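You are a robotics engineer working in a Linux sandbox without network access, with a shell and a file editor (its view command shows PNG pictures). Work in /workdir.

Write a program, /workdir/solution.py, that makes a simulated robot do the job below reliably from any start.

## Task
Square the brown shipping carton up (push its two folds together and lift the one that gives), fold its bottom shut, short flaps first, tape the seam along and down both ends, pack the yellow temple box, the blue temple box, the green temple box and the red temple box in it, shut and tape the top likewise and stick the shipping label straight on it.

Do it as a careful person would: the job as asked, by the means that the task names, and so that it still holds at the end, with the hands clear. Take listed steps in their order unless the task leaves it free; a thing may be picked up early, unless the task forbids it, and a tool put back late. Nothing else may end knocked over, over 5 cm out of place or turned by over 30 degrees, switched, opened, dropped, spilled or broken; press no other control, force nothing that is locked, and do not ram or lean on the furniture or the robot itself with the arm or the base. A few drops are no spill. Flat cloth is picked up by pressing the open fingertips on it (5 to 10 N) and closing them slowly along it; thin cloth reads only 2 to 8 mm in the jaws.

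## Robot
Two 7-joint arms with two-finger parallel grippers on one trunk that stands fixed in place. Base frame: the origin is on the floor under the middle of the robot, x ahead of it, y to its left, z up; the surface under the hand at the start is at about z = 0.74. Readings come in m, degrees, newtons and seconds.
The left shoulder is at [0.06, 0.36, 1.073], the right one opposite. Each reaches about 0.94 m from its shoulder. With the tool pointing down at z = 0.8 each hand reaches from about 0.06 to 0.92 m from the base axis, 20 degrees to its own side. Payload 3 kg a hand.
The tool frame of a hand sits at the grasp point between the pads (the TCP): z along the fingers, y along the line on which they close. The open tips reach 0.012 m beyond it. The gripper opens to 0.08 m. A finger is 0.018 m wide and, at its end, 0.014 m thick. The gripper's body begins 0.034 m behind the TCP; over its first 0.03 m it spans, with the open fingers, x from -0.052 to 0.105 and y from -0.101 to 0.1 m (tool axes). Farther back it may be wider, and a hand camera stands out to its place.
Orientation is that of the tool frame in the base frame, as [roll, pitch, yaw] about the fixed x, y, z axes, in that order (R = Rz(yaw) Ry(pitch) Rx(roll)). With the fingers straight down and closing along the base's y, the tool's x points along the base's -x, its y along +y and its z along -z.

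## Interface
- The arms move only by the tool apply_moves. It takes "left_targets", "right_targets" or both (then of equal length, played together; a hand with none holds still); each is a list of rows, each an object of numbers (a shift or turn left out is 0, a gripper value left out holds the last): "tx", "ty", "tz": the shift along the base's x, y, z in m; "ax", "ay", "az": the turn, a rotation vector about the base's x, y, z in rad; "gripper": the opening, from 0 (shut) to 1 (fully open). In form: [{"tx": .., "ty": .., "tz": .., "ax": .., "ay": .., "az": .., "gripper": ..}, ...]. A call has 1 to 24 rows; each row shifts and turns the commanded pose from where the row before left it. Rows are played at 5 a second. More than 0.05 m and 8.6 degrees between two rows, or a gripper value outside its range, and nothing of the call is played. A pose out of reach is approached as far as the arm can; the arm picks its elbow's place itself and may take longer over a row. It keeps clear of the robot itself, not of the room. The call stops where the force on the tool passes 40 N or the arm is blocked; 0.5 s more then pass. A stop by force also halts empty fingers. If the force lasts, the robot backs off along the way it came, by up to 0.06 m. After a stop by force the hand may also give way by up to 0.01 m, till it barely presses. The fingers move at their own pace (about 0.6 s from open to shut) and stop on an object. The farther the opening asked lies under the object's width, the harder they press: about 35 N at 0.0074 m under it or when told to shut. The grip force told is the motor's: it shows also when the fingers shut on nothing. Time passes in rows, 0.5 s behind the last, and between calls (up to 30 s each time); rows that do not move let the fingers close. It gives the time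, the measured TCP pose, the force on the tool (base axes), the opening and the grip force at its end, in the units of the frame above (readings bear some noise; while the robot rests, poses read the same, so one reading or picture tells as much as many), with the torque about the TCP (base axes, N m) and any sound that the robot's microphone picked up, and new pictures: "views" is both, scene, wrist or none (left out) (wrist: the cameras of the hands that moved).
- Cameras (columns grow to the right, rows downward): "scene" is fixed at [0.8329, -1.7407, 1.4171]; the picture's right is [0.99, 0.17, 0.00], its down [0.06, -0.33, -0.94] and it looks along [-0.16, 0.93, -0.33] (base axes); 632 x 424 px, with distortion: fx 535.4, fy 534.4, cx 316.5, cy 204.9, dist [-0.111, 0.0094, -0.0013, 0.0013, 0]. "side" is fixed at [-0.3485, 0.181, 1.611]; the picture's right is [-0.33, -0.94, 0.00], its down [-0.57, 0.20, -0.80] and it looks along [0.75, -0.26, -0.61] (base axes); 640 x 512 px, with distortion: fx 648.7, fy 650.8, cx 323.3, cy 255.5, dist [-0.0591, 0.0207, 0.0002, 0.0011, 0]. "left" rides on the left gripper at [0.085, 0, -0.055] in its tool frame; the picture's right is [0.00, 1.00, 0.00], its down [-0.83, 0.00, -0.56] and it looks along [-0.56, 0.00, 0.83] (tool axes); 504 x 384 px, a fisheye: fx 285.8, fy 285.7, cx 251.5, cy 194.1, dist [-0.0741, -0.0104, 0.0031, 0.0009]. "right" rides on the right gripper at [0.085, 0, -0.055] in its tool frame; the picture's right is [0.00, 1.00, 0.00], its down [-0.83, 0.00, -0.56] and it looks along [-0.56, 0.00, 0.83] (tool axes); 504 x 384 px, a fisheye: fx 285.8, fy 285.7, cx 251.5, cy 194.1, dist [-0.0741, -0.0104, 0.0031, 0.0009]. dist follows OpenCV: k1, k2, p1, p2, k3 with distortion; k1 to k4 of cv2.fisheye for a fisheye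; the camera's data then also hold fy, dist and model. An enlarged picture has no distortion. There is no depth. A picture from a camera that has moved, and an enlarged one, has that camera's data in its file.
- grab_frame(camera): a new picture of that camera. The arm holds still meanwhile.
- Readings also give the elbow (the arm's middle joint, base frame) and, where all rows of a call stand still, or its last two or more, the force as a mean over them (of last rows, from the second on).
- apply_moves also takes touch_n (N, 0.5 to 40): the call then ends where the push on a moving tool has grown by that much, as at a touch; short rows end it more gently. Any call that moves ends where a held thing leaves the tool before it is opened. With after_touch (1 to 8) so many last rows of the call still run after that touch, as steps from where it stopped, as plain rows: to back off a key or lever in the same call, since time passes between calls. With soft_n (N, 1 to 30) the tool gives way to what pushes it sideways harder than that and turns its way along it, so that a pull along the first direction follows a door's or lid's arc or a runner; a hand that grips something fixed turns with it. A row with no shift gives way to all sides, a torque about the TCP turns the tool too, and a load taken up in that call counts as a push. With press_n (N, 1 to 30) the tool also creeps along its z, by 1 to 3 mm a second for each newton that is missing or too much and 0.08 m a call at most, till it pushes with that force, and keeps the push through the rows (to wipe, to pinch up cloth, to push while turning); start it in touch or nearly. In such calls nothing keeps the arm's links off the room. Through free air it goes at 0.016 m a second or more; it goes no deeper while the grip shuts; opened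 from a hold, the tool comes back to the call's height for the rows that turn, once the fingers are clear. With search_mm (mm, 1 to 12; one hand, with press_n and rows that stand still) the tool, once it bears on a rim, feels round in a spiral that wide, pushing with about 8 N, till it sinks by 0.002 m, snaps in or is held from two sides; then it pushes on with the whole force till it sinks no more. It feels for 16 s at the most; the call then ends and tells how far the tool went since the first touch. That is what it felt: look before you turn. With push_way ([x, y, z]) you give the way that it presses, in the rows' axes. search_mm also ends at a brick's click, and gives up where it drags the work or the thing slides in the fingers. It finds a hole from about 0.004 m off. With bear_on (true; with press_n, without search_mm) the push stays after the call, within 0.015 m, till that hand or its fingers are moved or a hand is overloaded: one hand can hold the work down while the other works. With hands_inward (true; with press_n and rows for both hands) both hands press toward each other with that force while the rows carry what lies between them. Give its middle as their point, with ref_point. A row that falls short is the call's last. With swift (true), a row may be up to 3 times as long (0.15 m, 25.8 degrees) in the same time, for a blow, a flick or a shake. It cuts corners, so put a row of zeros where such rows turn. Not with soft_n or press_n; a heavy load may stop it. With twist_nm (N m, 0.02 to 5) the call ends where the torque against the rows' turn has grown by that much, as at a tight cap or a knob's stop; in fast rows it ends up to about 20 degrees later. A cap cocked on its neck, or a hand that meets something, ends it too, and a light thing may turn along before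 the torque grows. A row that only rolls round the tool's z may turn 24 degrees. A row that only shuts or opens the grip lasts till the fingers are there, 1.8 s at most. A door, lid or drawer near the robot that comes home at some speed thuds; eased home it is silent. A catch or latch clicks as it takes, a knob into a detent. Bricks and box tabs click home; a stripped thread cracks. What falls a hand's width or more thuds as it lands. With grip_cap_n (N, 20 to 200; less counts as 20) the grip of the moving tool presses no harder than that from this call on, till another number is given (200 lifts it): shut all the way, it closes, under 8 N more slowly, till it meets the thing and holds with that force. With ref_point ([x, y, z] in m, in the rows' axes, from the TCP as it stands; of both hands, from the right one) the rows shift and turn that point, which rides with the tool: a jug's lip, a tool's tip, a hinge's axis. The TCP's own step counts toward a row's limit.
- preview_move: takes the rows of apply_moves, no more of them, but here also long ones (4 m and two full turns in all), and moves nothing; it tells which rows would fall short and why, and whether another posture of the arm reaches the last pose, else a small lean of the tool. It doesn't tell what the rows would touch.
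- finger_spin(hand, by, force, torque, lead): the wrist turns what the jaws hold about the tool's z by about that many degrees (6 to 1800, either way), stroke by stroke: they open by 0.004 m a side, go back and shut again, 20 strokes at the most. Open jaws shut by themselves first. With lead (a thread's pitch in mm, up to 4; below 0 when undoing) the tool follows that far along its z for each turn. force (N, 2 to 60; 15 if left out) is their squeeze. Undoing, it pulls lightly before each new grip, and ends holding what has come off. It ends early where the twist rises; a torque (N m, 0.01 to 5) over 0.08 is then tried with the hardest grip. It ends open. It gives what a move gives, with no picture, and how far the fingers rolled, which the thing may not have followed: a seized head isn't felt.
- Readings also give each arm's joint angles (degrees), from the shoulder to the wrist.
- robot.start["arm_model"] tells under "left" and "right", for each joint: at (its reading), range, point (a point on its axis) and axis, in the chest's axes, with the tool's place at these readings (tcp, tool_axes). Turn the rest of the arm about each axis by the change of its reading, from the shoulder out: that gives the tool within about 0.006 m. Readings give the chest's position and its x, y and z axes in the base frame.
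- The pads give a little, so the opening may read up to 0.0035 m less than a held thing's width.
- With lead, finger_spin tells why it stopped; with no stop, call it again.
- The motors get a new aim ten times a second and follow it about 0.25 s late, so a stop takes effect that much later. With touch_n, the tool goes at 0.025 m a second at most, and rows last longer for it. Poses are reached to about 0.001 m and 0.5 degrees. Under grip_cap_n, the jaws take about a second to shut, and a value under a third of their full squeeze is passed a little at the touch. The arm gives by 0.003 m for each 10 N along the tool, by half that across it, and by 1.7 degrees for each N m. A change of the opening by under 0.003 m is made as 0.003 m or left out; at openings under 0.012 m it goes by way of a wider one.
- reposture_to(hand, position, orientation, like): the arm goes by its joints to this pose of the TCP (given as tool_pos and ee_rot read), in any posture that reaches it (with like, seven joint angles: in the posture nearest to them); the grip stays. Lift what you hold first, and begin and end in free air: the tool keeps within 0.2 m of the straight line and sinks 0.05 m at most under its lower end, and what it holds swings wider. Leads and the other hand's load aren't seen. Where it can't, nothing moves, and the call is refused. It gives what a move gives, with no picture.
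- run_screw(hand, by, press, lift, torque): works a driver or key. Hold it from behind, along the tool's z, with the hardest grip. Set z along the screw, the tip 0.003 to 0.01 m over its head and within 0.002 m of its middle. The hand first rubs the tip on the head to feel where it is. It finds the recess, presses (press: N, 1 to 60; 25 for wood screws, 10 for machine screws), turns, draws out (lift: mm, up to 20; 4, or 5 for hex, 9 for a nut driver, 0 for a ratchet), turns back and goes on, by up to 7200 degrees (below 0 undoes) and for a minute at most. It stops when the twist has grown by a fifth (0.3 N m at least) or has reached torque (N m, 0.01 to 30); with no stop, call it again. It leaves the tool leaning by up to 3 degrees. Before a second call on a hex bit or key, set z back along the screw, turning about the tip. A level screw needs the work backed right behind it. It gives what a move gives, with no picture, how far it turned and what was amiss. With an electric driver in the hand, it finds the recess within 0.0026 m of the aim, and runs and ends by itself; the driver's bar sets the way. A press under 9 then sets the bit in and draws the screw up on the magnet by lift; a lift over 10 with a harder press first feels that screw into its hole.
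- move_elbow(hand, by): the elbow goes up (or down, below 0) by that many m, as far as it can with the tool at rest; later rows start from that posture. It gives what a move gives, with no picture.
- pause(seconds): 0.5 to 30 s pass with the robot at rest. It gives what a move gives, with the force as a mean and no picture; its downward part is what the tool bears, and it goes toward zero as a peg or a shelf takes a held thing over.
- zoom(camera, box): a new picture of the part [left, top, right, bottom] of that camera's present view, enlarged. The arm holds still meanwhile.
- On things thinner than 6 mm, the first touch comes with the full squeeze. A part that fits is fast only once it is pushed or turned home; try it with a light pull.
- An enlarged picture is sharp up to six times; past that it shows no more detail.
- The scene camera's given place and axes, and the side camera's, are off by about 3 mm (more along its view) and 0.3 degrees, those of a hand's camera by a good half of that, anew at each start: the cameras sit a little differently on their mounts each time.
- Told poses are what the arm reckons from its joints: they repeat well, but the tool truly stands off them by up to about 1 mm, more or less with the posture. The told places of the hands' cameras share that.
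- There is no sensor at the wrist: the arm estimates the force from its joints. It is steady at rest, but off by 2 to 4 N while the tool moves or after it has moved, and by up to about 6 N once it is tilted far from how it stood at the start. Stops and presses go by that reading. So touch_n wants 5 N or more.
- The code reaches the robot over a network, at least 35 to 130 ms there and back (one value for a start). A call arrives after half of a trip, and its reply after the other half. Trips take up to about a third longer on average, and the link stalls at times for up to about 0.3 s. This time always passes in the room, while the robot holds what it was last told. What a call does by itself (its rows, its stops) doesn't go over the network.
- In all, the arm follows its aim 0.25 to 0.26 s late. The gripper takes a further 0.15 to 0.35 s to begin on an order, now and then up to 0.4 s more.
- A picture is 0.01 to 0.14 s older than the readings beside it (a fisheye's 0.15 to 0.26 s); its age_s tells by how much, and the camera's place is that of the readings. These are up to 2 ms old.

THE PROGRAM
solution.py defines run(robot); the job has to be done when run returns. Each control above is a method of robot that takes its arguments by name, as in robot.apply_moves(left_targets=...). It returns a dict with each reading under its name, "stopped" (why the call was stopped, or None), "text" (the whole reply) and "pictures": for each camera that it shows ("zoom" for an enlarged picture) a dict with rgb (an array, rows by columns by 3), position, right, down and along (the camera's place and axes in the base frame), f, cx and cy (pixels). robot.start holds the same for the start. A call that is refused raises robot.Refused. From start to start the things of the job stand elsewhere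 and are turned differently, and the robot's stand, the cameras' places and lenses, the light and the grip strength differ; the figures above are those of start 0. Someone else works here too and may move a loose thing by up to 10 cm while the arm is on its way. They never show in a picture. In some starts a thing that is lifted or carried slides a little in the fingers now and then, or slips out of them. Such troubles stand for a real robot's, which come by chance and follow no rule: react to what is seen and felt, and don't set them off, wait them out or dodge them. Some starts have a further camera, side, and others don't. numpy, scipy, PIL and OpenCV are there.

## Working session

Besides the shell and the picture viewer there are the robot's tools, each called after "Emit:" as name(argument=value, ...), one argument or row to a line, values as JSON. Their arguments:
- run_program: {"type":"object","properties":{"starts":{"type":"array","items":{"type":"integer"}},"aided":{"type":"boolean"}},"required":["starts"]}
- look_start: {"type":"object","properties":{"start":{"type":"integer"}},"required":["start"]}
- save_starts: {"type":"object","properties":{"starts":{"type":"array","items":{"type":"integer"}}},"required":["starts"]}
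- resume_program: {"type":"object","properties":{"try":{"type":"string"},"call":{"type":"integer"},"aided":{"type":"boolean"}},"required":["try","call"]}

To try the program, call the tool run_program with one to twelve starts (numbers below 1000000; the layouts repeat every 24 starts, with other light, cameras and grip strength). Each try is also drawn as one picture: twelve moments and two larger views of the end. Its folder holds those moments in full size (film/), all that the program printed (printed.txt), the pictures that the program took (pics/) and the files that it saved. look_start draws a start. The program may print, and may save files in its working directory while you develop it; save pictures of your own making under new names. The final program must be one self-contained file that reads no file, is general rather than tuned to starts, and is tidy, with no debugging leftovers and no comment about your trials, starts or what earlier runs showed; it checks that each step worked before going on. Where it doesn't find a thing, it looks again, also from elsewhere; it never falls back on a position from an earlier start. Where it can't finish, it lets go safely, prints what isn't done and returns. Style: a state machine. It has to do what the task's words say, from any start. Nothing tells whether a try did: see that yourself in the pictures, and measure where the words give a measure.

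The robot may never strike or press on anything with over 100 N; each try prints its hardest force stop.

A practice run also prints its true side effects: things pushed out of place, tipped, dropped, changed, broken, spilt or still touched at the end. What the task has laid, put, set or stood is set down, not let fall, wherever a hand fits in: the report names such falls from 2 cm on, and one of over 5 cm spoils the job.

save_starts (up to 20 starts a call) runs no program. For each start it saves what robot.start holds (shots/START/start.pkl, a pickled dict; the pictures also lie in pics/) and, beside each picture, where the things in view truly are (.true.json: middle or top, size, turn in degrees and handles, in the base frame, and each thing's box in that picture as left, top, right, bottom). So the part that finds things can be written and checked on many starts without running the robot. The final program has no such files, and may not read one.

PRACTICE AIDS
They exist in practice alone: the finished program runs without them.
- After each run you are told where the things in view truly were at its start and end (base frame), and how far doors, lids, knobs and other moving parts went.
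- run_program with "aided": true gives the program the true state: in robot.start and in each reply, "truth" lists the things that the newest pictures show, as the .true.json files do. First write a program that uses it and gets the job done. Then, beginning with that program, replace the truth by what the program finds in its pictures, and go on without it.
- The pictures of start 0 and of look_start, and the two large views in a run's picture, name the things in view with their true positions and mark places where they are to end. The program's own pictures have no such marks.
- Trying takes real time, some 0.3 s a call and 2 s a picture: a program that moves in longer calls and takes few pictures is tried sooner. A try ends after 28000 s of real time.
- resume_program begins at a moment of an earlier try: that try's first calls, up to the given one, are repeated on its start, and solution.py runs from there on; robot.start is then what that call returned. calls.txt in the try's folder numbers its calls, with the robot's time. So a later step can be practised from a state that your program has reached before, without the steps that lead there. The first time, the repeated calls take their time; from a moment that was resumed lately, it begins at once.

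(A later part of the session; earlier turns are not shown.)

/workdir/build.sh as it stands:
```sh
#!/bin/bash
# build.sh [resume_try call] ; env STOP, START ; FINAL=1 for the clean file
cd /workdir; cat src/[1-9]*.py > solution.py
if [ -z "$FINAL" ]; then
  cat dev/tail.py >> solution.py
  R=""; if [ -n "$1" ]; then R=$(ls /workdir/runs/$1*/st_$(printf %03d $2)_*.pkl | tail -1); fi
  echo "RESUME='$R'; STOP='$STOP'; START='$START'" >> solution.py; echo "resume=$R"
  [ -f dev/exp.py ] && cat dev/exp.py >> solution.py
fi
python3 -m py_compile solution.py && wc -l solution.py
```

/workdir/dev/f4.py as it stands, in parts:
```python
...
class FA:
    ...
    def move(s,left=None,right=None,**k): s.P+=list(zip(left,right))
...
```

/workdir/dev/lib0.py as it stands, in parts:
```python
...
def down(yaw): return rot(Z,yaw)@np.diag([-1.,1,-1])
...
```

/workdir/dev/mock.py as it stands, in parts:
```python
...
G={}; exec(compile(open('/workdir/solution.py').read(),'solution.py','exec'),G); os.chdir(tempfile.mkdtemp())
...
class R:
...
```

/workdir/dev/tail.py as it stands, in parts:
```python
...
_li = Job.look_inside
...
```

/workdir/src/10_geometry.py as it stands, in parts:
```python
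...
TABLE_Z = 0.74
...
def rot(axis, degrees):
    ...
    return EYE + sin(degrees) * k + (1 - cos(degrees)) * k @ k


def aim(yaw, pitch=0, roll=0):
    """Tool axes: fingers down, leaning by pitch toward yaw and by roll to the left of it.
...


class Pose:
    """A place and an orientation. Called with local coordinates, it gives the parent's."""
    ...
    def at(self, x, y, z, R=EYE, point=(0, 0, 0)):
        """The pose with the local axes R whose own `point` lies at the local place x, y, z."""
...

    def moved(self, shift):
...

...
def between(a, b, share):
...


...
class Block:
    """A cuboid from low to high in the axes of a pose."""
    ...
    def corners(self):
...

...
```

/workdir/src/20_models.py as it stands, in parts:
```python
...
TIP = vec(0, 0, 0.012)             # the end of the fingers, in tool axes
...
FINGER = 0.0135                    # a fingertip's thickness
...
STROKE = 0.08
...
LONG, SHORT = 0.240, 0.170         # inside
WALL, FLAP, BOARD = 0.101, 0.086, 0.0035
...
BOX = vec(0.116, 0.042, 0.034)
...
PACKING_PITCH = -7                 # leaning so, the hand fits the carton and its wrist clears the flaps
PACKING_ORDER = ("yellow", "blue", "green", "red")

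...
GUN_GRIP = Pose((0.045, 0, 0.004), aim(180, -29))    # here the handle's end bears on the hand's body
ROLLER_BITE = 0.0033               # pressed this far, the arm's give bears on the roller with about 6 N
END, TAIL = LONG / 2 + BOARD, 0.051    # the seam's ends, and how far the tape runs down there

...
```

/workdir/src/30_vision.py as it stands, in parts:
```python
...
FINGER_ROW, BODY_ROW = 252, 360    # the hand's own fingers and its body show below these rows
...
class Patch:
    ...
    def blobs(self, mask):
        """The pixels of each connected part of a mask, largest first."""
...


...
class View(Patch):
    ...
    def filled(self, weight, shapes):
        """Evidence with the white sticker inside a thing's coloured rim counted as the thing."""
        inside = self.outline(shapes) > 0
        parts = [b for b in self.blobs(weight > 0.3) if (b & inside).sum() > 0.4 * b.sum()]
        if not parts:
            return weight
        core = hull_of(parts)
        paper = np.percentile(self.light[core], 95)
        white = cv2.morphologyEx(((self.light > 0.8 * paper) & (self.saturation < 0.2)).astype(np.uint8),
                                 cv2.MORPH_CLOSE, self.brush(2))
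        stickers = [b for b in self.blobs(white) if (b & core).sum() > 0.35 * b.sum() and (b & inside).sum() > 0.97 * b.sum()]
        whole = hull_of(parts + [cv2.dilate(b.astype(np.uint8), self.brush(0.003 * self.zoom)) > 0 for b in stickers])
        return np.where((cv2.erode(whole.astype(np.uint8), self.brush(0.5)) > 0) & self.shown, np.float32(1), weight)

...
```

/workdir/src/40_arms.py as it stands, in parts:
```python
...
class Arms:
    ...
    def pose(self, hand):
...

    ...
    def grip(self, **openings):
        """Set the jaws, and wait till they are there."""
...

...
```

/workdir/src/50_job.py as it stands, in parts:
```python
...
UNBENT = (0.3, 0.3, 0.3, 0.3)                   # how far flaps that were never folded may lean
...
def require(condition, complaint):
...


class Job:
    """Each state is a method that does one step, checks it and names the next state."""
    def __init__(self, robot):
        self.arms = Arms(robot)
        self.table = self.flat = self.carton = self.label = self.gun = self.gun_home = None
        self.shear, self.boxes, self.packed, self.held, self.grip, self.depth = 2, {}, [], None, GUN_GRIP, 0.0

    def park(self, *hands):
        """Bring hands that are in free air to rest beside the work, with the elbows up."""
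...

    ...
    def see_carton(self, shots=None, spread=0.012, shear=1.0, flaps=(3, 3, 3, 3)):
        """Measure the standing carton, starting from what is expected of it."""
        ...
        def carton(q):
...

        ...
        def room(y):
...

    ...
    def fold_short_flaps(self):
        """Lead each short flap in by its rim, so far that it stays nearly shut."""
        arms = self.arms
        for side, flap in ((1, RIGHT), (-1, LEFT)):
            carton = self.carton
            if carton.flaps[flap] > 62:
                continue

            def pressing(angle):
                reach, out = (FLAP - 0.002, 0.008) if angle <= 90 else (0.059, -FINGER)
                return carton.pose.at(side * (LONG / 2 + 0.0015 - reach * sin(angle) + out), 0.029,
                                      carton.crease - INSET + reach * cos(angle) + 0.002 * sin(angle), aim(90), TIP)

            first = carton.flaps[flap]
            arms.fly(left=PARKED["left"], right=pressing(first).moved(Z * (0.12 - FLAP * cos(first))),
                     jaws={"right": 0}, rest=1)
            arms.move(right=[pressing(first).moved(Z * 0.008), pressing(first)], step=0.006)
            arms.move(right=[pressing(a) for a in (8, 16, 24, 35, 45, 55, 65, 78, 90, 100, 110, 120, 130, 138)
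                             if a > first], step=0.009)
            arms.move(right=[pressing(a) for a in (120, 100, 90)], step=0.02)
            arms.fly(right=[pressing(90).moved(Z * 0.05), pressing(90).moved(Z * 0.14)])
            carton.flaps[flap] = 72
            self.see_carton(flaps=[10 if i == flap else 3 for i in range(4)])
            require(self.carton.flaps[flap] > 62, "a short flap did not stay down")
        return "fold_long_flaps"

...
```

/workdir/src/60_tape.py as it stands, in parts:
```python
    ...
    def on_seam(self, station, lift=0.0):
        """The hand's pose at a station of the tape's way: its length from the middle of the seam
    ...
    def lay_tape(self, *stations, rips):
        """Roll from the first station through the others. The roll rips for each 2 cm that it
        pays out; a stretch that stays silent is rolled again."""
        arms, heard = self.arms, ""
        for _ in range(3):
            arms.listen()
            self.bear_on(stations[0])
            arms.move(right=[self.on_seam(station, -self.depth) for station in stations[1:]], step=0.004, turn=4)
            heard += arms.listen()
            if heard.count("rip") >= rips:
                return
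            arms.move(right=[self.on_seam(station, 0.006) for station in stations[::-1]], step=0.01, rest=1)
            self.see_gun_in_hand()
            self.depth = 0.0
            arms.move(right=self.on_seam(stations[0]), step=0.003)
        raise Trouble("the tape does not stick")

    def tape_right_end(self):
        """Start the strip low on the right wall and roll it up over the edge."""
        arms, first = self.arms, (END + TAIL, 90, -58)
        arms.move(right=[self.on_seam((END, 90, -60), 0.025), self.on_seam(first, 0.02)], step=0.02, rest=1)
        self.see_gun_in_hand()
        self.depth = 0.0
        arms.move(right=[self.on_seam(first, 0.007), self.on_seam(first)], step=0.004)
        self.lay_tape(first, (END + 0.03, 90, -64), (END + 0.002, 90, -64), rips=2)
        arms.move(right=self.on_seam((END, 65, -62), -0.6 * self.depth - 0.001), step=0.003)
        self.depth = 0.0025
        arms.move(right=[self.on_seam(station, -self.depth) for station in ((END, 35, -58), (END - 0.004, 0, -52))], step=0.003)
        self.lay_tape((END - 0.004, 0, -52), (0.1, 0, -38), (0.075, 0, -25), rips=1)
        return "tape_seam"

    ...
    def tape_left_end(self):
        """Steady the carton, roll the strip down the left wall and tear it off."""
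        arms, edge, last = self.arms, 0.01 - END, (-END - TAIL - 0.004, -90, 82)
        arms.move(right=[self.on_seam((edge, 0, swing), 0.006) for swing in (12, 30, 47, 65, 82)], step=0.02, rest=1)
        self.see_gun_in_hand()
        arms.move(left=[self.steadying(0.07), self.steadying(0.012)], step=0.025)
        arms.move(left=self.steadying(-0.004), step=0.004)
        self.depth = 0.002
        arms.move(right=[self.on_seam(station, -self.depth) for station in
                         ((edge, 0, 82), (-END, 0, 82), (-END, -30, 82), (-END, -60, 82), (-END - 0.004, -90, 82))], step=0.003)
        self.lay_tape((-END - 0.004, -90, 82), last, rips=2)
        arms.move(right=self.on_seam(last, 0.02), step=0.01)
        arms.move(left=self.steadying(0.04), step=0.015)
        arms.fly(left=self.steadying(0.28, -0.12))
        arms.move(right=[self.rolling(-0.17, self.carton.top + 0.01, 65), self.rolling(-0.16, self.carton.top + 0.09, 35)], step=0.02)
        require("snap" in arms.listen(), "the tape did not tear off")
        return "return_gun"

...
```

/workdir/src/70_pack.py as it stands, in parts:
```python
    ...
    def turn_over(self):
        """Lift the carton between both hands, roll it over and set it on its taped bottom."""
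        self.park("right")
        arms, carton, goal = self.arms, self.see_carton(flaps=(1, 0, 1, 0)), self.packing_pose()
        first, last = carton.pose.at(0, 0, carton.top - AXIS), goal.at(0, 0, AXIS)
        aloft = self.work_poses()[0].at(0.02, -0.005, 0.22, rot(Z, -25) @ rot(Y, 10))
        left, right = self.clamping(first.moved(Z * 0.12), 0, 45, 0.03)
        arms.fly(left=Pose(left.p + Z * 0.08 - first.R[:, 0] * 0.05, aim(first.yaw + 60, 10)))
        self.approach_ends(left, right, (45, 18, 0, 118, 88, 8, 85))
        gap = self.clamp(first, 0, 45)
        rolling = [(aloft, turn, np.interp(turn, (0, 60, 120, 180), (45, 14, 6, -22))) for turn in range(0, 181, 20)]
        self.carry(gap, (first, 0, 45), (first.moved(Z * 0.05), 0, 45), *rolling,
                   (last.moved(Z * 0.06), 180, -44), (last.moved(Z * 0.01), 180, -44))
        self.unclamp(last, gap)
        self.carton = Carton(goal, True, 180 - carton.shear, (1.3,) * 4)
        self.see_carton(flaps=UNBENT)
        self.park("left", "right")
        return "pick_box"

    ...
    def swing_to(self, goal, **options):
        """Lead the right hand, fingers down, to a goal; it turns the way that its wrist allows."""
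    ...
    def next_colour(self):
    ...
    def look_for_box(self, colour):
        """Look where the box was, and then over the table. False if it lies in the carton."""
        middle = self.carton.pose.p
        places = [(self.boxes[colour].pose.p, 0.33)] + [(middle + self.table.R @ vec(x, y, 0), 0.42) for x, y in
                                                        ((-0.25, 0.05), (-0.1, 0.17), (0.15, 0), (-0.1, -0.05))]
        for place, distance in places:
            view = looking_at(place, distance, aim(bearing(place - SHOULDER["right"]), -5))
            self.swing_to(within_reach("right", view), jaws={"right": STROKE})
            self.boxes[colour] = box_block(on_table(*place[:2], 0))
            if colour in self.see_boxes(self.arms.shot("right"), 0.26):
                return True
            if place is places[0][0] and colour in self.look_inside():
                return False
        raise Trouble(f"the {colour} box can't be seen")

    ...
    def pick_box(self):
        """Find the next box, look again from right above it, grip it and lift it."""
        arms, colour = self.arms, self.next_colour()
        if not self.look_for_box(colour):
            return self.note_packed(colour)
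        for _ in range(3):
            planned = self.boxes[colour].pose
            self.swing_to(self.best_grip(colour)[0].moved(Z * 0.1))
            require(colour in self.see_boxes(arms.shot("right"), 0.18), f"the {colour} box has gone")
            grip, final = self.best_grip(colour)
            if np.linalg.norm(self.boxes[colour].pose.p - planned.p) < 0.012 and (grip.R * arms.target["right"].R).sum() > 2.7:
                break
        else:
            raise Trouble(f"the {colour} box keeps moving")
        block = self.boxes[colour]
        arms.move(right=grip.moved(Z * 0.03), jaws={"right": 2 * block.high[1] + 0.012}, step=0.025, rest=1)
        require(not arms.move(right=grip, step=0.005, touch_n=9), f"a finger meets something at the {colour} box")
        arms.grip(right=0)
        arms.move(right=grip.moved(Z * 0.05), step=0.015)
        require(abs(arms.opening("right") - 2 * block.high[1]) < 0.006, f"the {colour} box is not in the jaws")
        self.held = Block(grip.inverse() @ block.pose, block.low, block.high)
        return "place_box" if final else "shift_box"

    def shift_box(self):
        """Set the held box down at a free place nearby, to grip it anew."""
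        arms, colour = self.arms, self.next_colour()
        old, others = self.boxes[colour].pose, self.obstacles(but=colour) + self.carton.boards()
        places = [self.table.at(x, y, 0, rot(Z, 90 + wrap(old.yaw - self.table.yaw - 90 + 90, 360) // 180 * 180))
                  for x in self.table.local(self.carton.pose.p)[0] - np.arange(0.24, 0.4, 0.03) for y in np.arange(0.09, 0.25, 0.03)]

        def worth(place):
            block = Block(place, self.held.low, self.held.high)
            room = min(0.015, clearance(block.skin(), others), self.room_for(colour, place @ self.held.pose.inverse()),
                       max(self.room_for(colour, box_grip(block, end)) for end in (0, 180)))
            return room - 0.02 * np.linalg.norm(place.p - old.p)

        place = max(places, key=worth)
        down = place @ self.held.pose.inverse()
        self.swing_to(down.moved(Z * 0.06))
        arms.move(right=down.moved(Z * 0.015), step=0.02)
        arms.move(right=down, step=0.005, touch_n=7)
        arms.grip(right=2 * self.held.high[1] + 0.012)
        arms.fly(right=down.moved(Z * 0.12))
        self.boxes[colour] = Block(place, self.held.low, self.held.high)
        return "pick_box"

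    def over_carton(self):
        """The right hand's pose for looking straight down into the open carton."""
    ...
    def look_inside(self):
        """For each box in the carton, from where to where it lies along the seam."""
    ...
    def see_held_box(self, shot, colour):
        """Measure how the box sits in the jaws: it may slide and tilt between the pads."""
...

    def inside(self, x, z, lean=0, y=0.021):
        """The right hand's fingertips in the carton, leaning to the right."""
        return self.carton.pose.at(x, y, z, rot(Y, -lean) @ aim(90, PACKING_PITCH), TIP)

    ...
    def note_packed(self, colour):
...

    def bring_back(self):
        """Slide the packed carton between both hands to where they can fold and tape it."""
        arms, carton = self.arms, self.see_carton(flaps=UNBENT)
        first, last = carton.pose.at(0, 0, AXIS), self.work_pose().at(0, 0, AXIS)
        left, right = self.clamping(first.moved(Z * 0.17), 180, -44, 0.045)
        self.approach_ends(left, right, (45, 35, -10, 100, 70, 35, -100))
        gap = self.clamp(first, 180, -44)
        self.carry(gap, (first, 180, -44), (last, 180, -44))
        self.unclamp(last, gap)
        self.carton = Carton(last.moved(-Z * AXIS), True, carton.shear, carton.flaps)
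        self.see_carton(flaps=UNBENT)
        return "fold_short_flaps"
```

```bash
cd /workdir; cat dev/tail.py; cat dev/exp.py; cat dev/mock.py
```

```text
# ======== DEV ========
import pickle, os, glob, time, traceback, sys
np.set_printoptions(precision=3, suppress=True, linewidth=200)
_fit = fit; LOG = [0]
def fit(sights, model, *a, **k):
    r = _fit(sights, model, *a, **k); ims = []
    for v, w in sights:
        im = np.dstack([w * 100 + 128] * 3).astype(np.uint8); im[~v.shown] = (90, 60, 60)
        cs, _ = cv2.findContours(v.outline(model(r[0])), cv2.RETR_LIST, cv2.CHAIN_APPROX_NONE); cv2.drawContours(im, cs, -1, (0, 0, 255), 1)
        cv2.putText(im, f'{r[1]:.2f}', (5, 25), 0, 0.8, (0, 255, 255), 2); ims.append(im)
    LOG.append(r[1]); cv2.imwrite(f'fit_{D.n:03d}_{len(LOG):03d}.jpg', np.hstack(ims)); return r
class D: heard = ''; n = 0; truth = {}; job = None
class Proxy:
    def __init__(s, r): s._r = r; s.start = r.start; s.Refused = r.Refused
    def __getattr__(s, k):
        def f(**a):
            r = getattr(s._r, k)(**a); D.n += 1; D.heard += ' ' + (r.get('heard') or '')
            for t in r.get('truth') or []: D.truth[t['name'].replace('brown shipping ', '')] = dict(t, n=D.n)
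            D.log.write(f"{D.n} {k} t={r.get('t')} " + ' '.join(f"{h[0]}{mm(r[h + '_tool_pos'])} F{mm(r[h + '_ft_force'], 1)} w{r[h + '_width'] * 1000:.1f} q{mm(r[h + '_joint angles'], 1)}" for h in SHOULDER if h + '_width' in r and (h + '_targets' in a or a.get('hand') == h)) + f" {r.get('heard') or ''} {r.get('stopped') or ''}\n"); D.log.flush()
            return r
        return f
def mm(x, k=1000): return '[' + ' '.join(f'{a * k:.0f}' for a in x) + ']'
def joints():
    o = ''
    for n, t in sorted(D.truth.items()):
        if 'now' in t and abs(t['now']) > 1.5 and 'back wall' not in n and 'right wall' not in n and t['n'] >= D.n - 2:
            w = n.split()[1:]; o += {'back': 'K'}.get(w[0], w[0][0].upper()) + w[1][0] + f"{t['now']:.0f} "
    return o
def rep(tag='', hands=('left', 'right'), pic=None, jt=True):
    j = D.job; a = j.arms
    if pic: a.call('grab_frame', camera=pic)
    K = j.carton.pose if j.carton else j.flat or Pose()
    print(' ', D.n, tag, joints() if jt else '', ' '.join(f"{h[0]}{mm(K.local(a.pose(h).p))} F{mm(a.force(h) @ K.R, 1)} w{a.opening(h) * 1000:.0f} e{np.linalg.norm(a.pose(h).p - a.target[h].p) * 1000:.0f}" for h in hands), flush=True)
_see = Job.see_carton
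def see(s, *a, **k):
    old = s.carton
    try: return _see(s, *a, **k)
    finally:
        c = s.carton; o = f"  {D.n} see d{mm(old.pose.local(c.pose.p)[:2])} y{c.pose.yaw:.1f} sh{c.shear:.0f} fl{mm(c.flaps, 1)} s{LOG[-1]:.2f}"
        t = D.truth.get('carton')
        if t and t['n'] >= D.n - 2:
            b = vec(cos(c.shear), sin(c.shear), 0) * SHORT / 2 + Y * BOARD / 2; p = c.pose.local(t['centre'])
            o += f" err{mm((p - b * np.sign(p[1]))[:2])} {wrap(t['yaw'] - c.pose.yaw, 180):.1f} " + joints()
        print(o, flush=True)
Job.see_carton = see
_seel = Job.see_lying
def seel(s, *a, **k):
    old = s.flat
    try: return _seel(s, *a, **k)
    finally:
        t = D.truth.get('carton'); print(f"  {D.n} lying d{mm(old.local(s.flat.p)[:2])} sh{s.shear:.0f} s{LOG[-1]:.2f}", f"err{mm(s.flat.local(t['centre'])[:2])} {t['yaw'] - s.flat.yaw:.1f} " + joints() if t else '', flush=True)
Job.see_lying = seel
def dev_job(robot):
    D.log = open('log.txt', 'w'); robot = Proxy(robot); state = 'survey'
    if RESUME:
        D.n, state, d, ad = pickle.load(open(RESUME, 'rb'))
        def thaw(x):
            if isinstance(x, tuple) and len(x) == 3 and isinstance(x[0], str) and x[0] == 'obj':
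                o = object.__new__(globals()[x[1]]); o.__dict__.update(thaw(x[2])); return o
            return {k: thaw(v) for k, v in x.items()} if isinstance(x, dict) else [thaw(v) for v in x] if isinstance(x, list) else x
        robot.start = dict(robot.start, pictures={h: {'rgb': np.ones((384, 504, 3))} for h in SHOULDER})
        job = Job(robot); job.__dict__.update(thaw(d)); now = job.arms.now; job.arms.__dict__.update(thaw(ad)); job.arms.now.update(now); job.packed = list(job.packed)
    else: job = Job(robot)
    for h in SHOULDER:
        if np.linalg.norm(job.arms.pose(h).p - job.arms.target[h].p) > 0.02: job.arms.settle(h)
    D.job = job; return job, START or state
def save(job, state):
    def freeze(x):
        if isinstance(x, (Pose, Block, Carton)): return ('obj', type(x).__name__, freeze(x.__dict__))
        return {k: freeze(v) for k, v in x.items() if k not in ('pictures', 'truth')} if isinstance(x, dict) else [freeze(v) for v in x] if isinstance(x, list) else x
    pickle.dump((D.n, state, freeze({k: v for k, v in job.__dict__.items() if k != 'arms'}), freeze({k: v for k, v in job.arms.__dict__.items() if k != 'robot'})), open(f'st_{D.n:03d}_{state}.pkl', 'wb'))
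def run(robot):
    job, state = dev_job(robot); t0 = time.time(); first = True
    while state and hasattr(job, state) and (first or state != STOP):
        save(job, state); print(D.n, state, f"t={job.arms.now['t']:.0f} real={time.time() - t0:.0f}", flush=True); first = False
        try: state = getattr(job, state)()
        except Trouble as e:
            print(D.n, 'TROUBLE', str(e)[:300], [f'{f.name}:{f.lineno}' for f in traceback.extract_tb(sys.exc_info()[2])[1:]]); rep(); return
    save(job, state); print(D.n, 'end', state, f"real={time.time() - t0:.0f}")
def zoom_at(cam, P, half=60):
    sys.path.insert(0,'/workdir/dev'); import lib0
    a=D.job.arms; pic=a.call('grab_frame',camera=cam)['pictures'][cam] if cam not in D.__dict__ else getattr(D,cam); setattr(D,cam,pic) if cam in('scene','side') else None
    u,v=lib0.project(pic,P)[0]; H,W=pic['rgb'].shape[:2]; hv=half*H/W
    u=np.clip(u,half,W-half); v=np.clip(v,hv,H-hv); a.call('zoom',camera=cam,box=[int(u-half),int(v-hv),int(u+half),int(v+hv)])
_sg = Job.see_gun
def sg(s):
    g = _sg(s); t = D.truth.get('red tape gun'); h = s.gun_home
    print(f"  {D.n} gun y{g.yaw:.0f} moved{mm(g(GUN_MIDDLE) - h(GUN_MIDDLE))} slack{slack('right', g @ GUN_GRIP) * 1000:.0f} s{LOG[-1]:.2f}", f"err{mm(g.local(t['handles'][0]))} {t['yaw'] - g.yaw:.0f}" if t and t['n'] >= D.n - 1 else '', flush=True); return g
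Job.see_gun = sg
_sh = Job.see_gun_in_hand
def sh(s):
    try: _sh(s)
    finally:
        g = s.arms.pose('right') @ s.grip.inverse(); t = D.truth.get('red tape gun')
        print(f"  {D.n} inhand d{mm(s.grip.p - GUN_GRIP.p)} piv{np.degrees(turn_between(GUN_GRIP, s.grip)[1]):.1f} s{LOG[-1]:.2f} w{s.arms.opening('right') * 1000:.1f} grip{s.arms.now['right_gripper_force']:.0f}", f"err h{mm(g.local(t['handles'][0]))} c{mm(g.local(t['centre']) - GUN_MIDDLE)}" if t and t['n'] >= D.n - 1 else '', flush=True)
Job.see_gun_in_hand = sh
def cart():
    c = D.job.carton; t = D.truth.get('carton')
    if not t or t['n'] < D.n - 2: return ''
    b = Y * (SHORT + BOARD) / 2; p = c.pose.local(t['centre'])
    return f"cart{mm((p - b * np.sign(p[1]))[:2])} {wrap(t['yaw'] - c.pose.yaw, 180):.1f}"
_lt = Job.lay_tape
def lt(s, *st, rips):
    n = D.n; D.heard = ''
    try: return _lt(s, *st, rips=rips)
    finally:
        a = s.arms; K = s.carton.pose; r = s.grip.local(ROLLER)
        print(f"  {n}-{D.n} lay {st[-1][0]*1000:.0f} depth{s.depth*1000:.1f} lag{mm((a.pose('right')(r) - a.target['right'](r)) @ K.R, 10000)} w{a.opening('right')*1000:.1f} q{mm(a.joints('right'), 1)} Fl{mm(a.force('left') @ K.R, 1)} rips{D.heard.count('rip')} {'SNAP' * ('snap' in D.heard)}", flush=True)
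Job.lay_tape = lt
_sb = Job.see_boxes
def sb(s, shot, reach):
    r = _sb(s, shot, reach); o = ''
    for c in r:
        t = D.truth.get(c + ' temple box'); b = s.boxes[c]
        o += f" {c[0]}{'N' * int(b.high[2] > 0.04)}" + (f"{mm(b.pose.local(t['centre'])[:2])}{wrap(t['yaw'] - b.pose.yaw, 180):.0f}" if t and t['n'] >= D.n - 1 else '')
    print(f"  {D.n} boxes{o}", flush=True); return r
Job.see_boxes = sb
_hb = Job.see_held_box
def hb(s, shot, c):
    try: return _hb(s, shot, c)
    finally:
        t = D.truth.get(c + ' temple box'); h = s.held
        print(f"  {D.n} held c{mm(h.pose(0, 0, h.high[2] / 2))} tilt{np.degrees(np.arcsin(h.pose.R[0, 2])):.0f} s{LOG[-1]:.2f} w{s.arms.opening('right') * 1000:.0f}", f"true{mm(s.arms.pose('right').local(t['centre']))}" if t and t['n'] >= D.n - 1 else '', flush=True)
Job.see_held_box = hb
_li = Job.look_inside
def li(s):
    r = _li(s); K = s.carton.pose
    print(f"  {D.n} inside", ' '.join(c[0] + mm(v) for c, v in r.items()), '| true', ' '.join(f"{c[0]}{mm(K.local(t['centre']))}{wrap(t['yaw'] - K.yaw - 90, 180):.0f}" for c in r for t in [D.truth.get(c + ' temple box')] if t and t['n'] >= D.n - 1), flush=True); return r
Job.look_inside = li
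def pack(s): s.park('left', 'right'); s.carton.flaps[:] = 1.3; return 'pick_box'
Job.pack = pack
"smoke test: python3 dev/mock.py  (runs solution.py as built, with a fake robot; checks are switched off)"
import os,sys,pickle,numpy as np,tempfile
sys.path.insert(0,'/workdir/dev'); import kin
from scipy.spatial.transform import Rotation as Ro
G={}; exec(compile(open('/workdir/solution.py').read(),'solution.py','exec'),G); os.chdir(tempfile.mkdtemp())
st=pickle.load(open('/workdir/shots/4/start.pkl','rb')); pic0=st['pictures']['right']
class R:
    class Refused(Exception): pass
    def __init__(s):
        s.start=dict(st)
        if G['RESUME']: s.start.update(pickle.load(open(G['RESUME'],'rb'))[3]['now'])
        s.now={k:v for k,v in s.start.items() if k not in('pictures','truth')}; s.rows=0
    def rep(s,**k): return dict(s.now,stopped=None,text='',heard='rip rip rip snap',**k)
    def apply_moves(s,left_targets=None,right_targets=None,**o):
        s.rows+=len(left_targets or right_targets)+3; s.now['t']=s.rows*0.2
        for h,rows in(('left',left_targets),('right',right_targets)):
            for r in rows or []:
                g=lambda k:np.array([r.get(k+a,0) for a in 'xyz']); assert np.linalg.norm(g('t'))<0.05 and np.linalg.norm(g('a'))<0.15
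                s.now[h+'_tool_pos']=np.array(s.now[h+'_tool_pos'])+g('t'); Q=Ro.from_rotvec(g('a'))*Ro.from_euler('xyz',s.now[h+'_ee_rot'],degrees=True); s.now[h+'_ee_rot']=Q.as_euler('xyz',degrees=True)
                if 'gripper' in r: s.now[h+'_width']=r['gripper']*0.08
                s.now[h+'_ft_force']=np.random.randn(3)*30
            if rows and not len(kin.iks(h,s.now[h+'_tool_pos'],Q.as_matrix())): print('   UNREACHABLE',h,s.now[h+'_tool_pos'])
        return s.rep()
    def reposture_to(s,hand,position,orientation,like): s.now[hand+'_tool_pos']=position; s.now[hand+'_ee_rot']=orientation; return s.rep()
    def grab_frame(s,camera):
        if camera not in('left','right'): return s.rep(pictures=st['pictures'])
        Q=Ro.from_euler('xyz',s.now[camera+'_ee_rot'],degrees=True).as_matrix()
        return s.rep(pictures={camera:dict(pic0,position=s.now[camera+'_tool_pos']+Q@[.085,0,-.055],right=Q@[0,1,0],down=Q@[-.83,0,-.56],along=Q@[-.56,0,.83])})
    def __getattr__(s,k): return lambda **a: s.rep()
G['require']=lambda *a: None
G['_fit']=lambda sights,model,guess,*a,**k:(np.array(guess,float),0.9)
G['find_box']=lambda shot,c,near,*a,**k: G['D'].job.boxes.get(c)
G['find_gun']=lambda *a,**k: G['D'].job.gun
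G['find_label']=lambda *a,**k: G['D'].job.label
G['Job'].bear_on=lambda *a: None
G['run'](R())
```

```bash
cd /workdir; python3 - <<'EOF'
import re
p='src/70_pack.py'; s=open(p).read()
a=s.index('    def inside(self, x, z, lean=0'); b=s.index('    def bring_back')
s=s[:a]+'''    def inside(self, x, z, y=0.021):
        """The right hand's fingertips in the carton. Off its middle, the hand leans to fit in."""
        lean = np.sign(x) * np.interp(abs(x), (0, 0.02, 0.025), (0, 6, 10))
        return self.carton.pose.at(x, y, z, rot(Y, -lean) @ aim(90, PACKING_PITCH), TIP)

    def enter(self):
        """Go in between the flaps: the hand's back goes first and makes room for its camera."""
        way = [self.inside(0, self.carton.crease + FLAP + z, y) for y, z in
               ((0.016, 0.04), (0.016, -0.055), (0.026, -0.062), (0.026, -0.078), (0.021, -0.09))]
        self.arms.move(right=way[0], step=0.03)
        require(not self.arms.move(right=way[1:], step=0.005, touch_n=9), "the hand does not pass between the flaps")

    def leave(self):
        self.arms.move(right=[self.inside(0, 0.08), self.inside(0, 0.225)], step=0.025)

    def place_box(self):
        """Lower the box into the carton and lean it on the rim of a short bottom flap."""
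        arms, colour, x, view = self.arms, self.next_colour(), self.side * SLOT, self.over_carton()
        arms.move(right=between(arms.target["right"], Pose(view.p, arms.target["right"].R), 0.15).moved(Z * 0.17), step=0.03)
        self.swing_to(view, step=0.03)
        shot = arms.shot("right", BODY_ROW)
        block = self.see_held_box(shot, colour)
        if not -0.063 < (self.held.corners() @ rot(Y, -PACKING_PITCH).T)[:, 0].min() < -0.046:
            return "shift_box"
        shot.hiding.append(Block(block.pose, block.low - 0.002, block.high + 0.002).corners())
        shot.last_row = FINGER_ROW
        self.see_carton([shot], flaps=UNBENT)
        floor = 2 * BOARD + TABLE_Z - self.inside(0, 0)(self.held.corners())[:, 2].min()
        self.enter()
        arms.move(right=[self.inside(x, 0.07), self.inside(x, floor)], step=0.005, touch_n=8)
        if arms.pose("right")(TIP)[2] - TABLE_Z > floor + 0.018 and self.roomy:
            self.leave()
            return "shift_box"
        arms.grip(right=2 * self.held.high[1] + 0.008)
        self.held = None
        arms.move(right=self.inside(0.92 * x, max(0.058, arms.pose("right")(TIP)[2] - TABLE_Z + 0.03)), step=0.015)
        if len(self.boxes) > 1:
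            self.push_apart(-0.8 * x, len(PACKING_ORDER) - len(self.boxes) + 1)
        self.leave()
        return "check_packing"

    def push_apart(self, x, count):
        """Come down between the boxes and push them toward the end walls: with the shut fingers,
        and farther by opening them, as far as so many boxes leave room."""
        arms, end = self.arms, self.side * 0.8 * SLOT
        arms.move(right=self.inside(x, 0.058), jaws={"right": 0}, step=0.015, rest=1)
        if not arms.move(right=self.inside(x, 0.021), step=0.005, touch_n=8):
            arms.move(right=self.inside(end, 0.021), step=0.008)
            arms.grip(right={1: 0.04, 2: STROKE}.get(count, 0))
            arms.move(right=[self.inside(-end, 0.021), self.inside(0, 0.025)], step=0.008)

    def check_packing(self):
        """Note which boxes lie in the carton, and see that there is room for the next one."""
        for tries_left in (2, 1, 0):
            spans = self.look_inside()
            self.boxes = {colour: block for colour, block in self.boxes.items() if colour not in spans}
            if not self.boxes:
                return "bring_back"
            edges = [-LONG / 2, *np.ravel(sorted(spans.values(), key=min)), LONG / 2]
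            low, high = max(zip(edges[::2], edges[1::2]), key=lambda gap: min(gap[1], 0.07) - max(gap[0], -0.07))
            self.side = 1 if low + high > 0 else -1
            self.roomy = min(self.side * SLOT - low, high - self.side * SLOT) > BOX[1] / 2 + FINGER + 0.005
            if self.roomy or not tries_left:
                return "pick_box"
            self.enter()
            self.push_apart(np.clip((low + high) / 2, -0.02, 0.02), len(spans))
            self.leave()

'''+s[b:]
s=s.replace('''        if not self.look_for_box(colour):
            return self.note_packed(colour)
''','''        self.look_for_box(colour)
''')
s=s.replace('''"""Look where the box was, and then over the table. False if it lies in the carton."""''','''"""Look where the box was, and then over the table."""''')
s=s.replace('''                return True
            if place is places[0][0] and colour in self.look_inside():
                return False
''','''                return
''')
s=s.replace('''        self.boxes[colour] = Block(place, self.held.low, self.held.high)
        return "pick_box"''','''        self.boxes[colour], self.held = Block(place, self.held.low, self.held.high), None
        return "check_packing"''')
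open(p,'w').write(s)
p='src/20_models.py'; s=open(p).read()
s=s.replace('PACKING_ORDER = (','SLOT = 0.025                       # so far from the carton\'s middle the hand can set a box down\nPACKING_ORDER = (')
open(p,'w').write(s)
p='src/50_job.py'; s=open(p).read()
s=s.replace("self.shear, self.boxes, self.packed, self.held, self.grip, self.depth = 2, {}, [], None, GUN_GRIP, 0.0","self.shear, self.boxes, self.held, self.side, self.roomy = 2, {}, None, -1, True\n        self.grip, self.depth = GUN_GRIP, 0.0")
s=s.replace('''            arms.move(right=[pressing(a) for a in (8, 16, 24, 35, 45, 55, 65, 78, 90, 100, 110, 120, 130, 138)
                             if a > first], step=0.009)
''','''            arms.move(right=[pressing(a) for a in (8, 16, 24, 35, 45, 55, 65, 78, 90) if a > first], step=0.009)
            arms.move(right=[pressing(a) for a in (100, 110, 120, 130, 134 if carton.upright else 138)], step=0.005, touch_n=12)
''')
open(p,'w').write(s)
p='src/30_vision.py'; s=open(p).read()
s=s.replace("parts = [b for b in self.blobs(weight > 0.3) if (b & inside).sum() > 0.4 * b.sum()]","parts = [b & inside for b in self.blobs(weight > 0.3) if (b & inside).sum() > 0.4 * b.sum()]")
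open(p,'w').write(s)
p='dev/tail.py'; s=open(p).read()
s=s.replace("; job.packed = list(job.packed)","")
open(p,'w').write(s)
EOF
ls runs/060*/ | head -60; ls runs/060*/pics | tail
```

```text
calls.txt
film
film.png
fit_174_002.jpg
fit_174_003.jpg
fit_174_004.jpg
fit_174_005.jpg
fit_174_006.jpg
fit_174_007.jpg
fit_174_008.jpg
fit_174_009.jpg
fit_174_010.jpg
fit_174_011.jpg
fit_176_012.jpg
fit_176_013.jpg
fit_176_014.jpg
fit_176_015.jpg
fit_176_016.jpg
fit_176_017.jpg
fit_183_018.jpg
fit_183_019.jpg
fit_197_020.jpg
fit_199_021.jpg
fit_199_022.jpg
fit_199_023.jpg
fit_199_024.jpg
fit_199_025.jpg
fit_199_026.jpg
fit_199_027.jpg
fit_199_028.jpg
fit_201_029.jpg
fit_201_030.jpg
fit_201_031.jpg
fit_201_032.jpg
fit_201_033.jpg
fit_201_034.jpg
fit_208_035.jpg
fit_208_036.jpg
fit_222_037.jpg
fit_224_038.jpg
fit_224_039.jpg
fit_224_040.jpg
fit_224_041.jpg
fit_224_042.jpg
fit_224_043.jpg
fit_226_044.jpg
fit_226_045.jpg
fit_226_046.jpg
fit_226_047.jpg
fit_226_048.jpg
fit_226_049.jpg
fit_233_050.jpg
fit_233_051.jpg
fit_244_052.jpg
fit_246_053.jpg
fit_246_054.jpg
fit_248_055.jpg
fit_248_056.jpg
fit_255_057.jpg
log.txt
280_right.json
280_right.png
292_right.json
292_right.png
294_right.json
294_right.png
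297_right.json
297_right.png
304_right.json
304_right.png
```

```bash
cd /workdir; python3 - <<'EOF'
p='src/70_pack.py'; s=open(p).read()
s=s.replace('''        self.swing_to(down.moved(Z * 0.06))
        arms.move(right=down.moved(Z * 0.015), step=0.02)
''','''        rise = max(0.12 + down.p[2] - arms.target["right"].p[2], 0)
        arms.move(right=arms.target["right"].moved(Z * rise), step=0.03)
        self.swing_to(down.moved(Z * (arms.target["right"].p[2] - down.p[2])), step=0.03)
        arms.move(right=down.moved(Z * 0.015), step=0.025)
''')
s=s.replace('''        self.park("left", "right")
        return "pick_box"''','''        self.park("left", "right")
        return "check_packing"''')
open(p,'w').write(s)
p='src/60_tape.py'; s=open(p).read()
s=s.replace("first = self.arms, (END + TAIL, 90, -58)","first = self.arms, (END + 0.051, 90, -55)")
s=s.replace('''        arms, edge, last = self.arms, 0.01 - END, (-END - TAIL - 0.004, -90, 82)
        arms.move(right=[self.on_seam((edge, 0, swing), 0.006) for swing in (12, 30, 47, 65, 82)], step=0.02, rest=1)''','''        arms, edge, swing = self.arms, 0.01 - END, 74 if self.carton.upright else 82
        last = (-END - 0.069, -90, swing)
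        arms.move(right=[self.on_seam((edge, 0, s), 0.006) for s in np.linspace(12, swing, 5)], step=0.02, rest=1)''')
s=s.replace('''        arms.move(right=[self.on_seam(station, -self.depth) for station in
                         ((edge, 0, 82), (-END, 0, 82), (-END, -30, 82), (-END, -60, 82), (-END - 0.004, -90, 82))], step=0.003)
        self.lay_tape((-END - 0.004, -90, 82), last, rips=2)''','''        arms.move(right=[self.on_seam((length, facing, swing), -self.depth) for length, facing in
                         ((edge, 0), (-END, 0), (-END, -30), (-END, -60), (-END - 0.004, -90))], step=0.003)
        self.lay_tape((-END - 0.004, -90, swing), last, rips=3)''')
open(p,'w').write(s)
p='src/20_models.py'; s=open(p).read()
s=s.replace("END, TAIL = LONG / 2 + BOARD, 0.051    # the seam's ends, and how far the tape runs down there","END = LONG / 2 + BOARD             # the seam's ends")
open(p,'w').write(s)
EOF
grep -n TAIL src/*.py
cat > dev/exp.py <<'EOF'
def pack(s): s.park('left', 'right'); s.carton.flaps[:] = 1.3; return 'check_packing'
Job.pack = pack
EOF
STOP=fold_short_flaps ./build.sh 056 170 && timeout 100 python3 dev/mock.py | tail -12
```

```text
resume=/workdir/runs/056_start4/st_170_pack.pkl
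1587 solution.py
  5453 boxes y b g r
5457 place_box t=8705 real=98
  5460 held c[1 -0 11] tilt7 s0.90 w0 
  5460 see d[0 0] y-80.5 sh92 fl[1 1 1 1] s0.90
5472 check_packing t=8735 real=99
  5474 see d[0 0] y-80.5 sh92 fl[1 1 1 1] s0.90
  5474 inside  | true 
5474 pick_box t=8737 real=99
  5476 boxes y b g r
  5478 boxes y b g r
5482 place_box t=8746 real=99
  5485 held c[1 0 11] tilt7 s0.90 w0 
```

```bash
cd /workdir; python3 - <<'EOF'
p='dev/mock.py'; s=open(p).read()
s=s.replace("G['run'](R())","""J=G['Job']; _li=J.look_inside; _pb=J.place_box; IN={}
def li(s): _li(s); return dict(IN)
def pb(s):
    c=s.next_colour(); r=_pb(s); IN[c]=[(-.1,-.055),(.075,.118),(-.05,-.03),(0,.04)][len(IN)]; return r
J.look_inside=li; J.place_box=pb
G['run'](R())""")
open(p,'w').write(s)
EOF
STOP=label_carton ./build.sh 056 170 && timeout 100 python3 dev/mock.py | grep -v '^  [0-9]' | tail -32;  STOP=fold_short_flaps ./build.sh 056 170
```

```text
resume=/workdir/runs/056_start4/st_170_pack.pkl
1587 solution.py
170 pack t=360 real=0
172 check_packing t=360 real=0
174 pick_box t=2 real=0
182 place_box t=12 real=0
197 check_packing t=42 real=0
199 pick_box t=44 real=1
207 place_box t=57 real=1
222 check_packing t=89 real=1
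224 pick_box t=91 real=1
232 place_box t=104 real=1
247 check_packing t=136 real=1
249 pick_box t=138 real=1
257 place_box t=148 real=1
267 check_packing t=170 real=2
269 bring_back t=172 real=2
284 fold_short_flaps t=191 real=2
302 fold_long_flaps t=227 real=3
315 take_gun t=255 real=3
323 bring_gun t=262 real=3
327 tape_right_end t=262 real=3
335 tape_seam t=283 real=3
351 tape_left_end t=308 real=3
361 return_gun t=331 real=3
373 end label_carton real=4
resume=/workdir/runs/056_start4/st_170_pack.pkl
1587 solution.py
```

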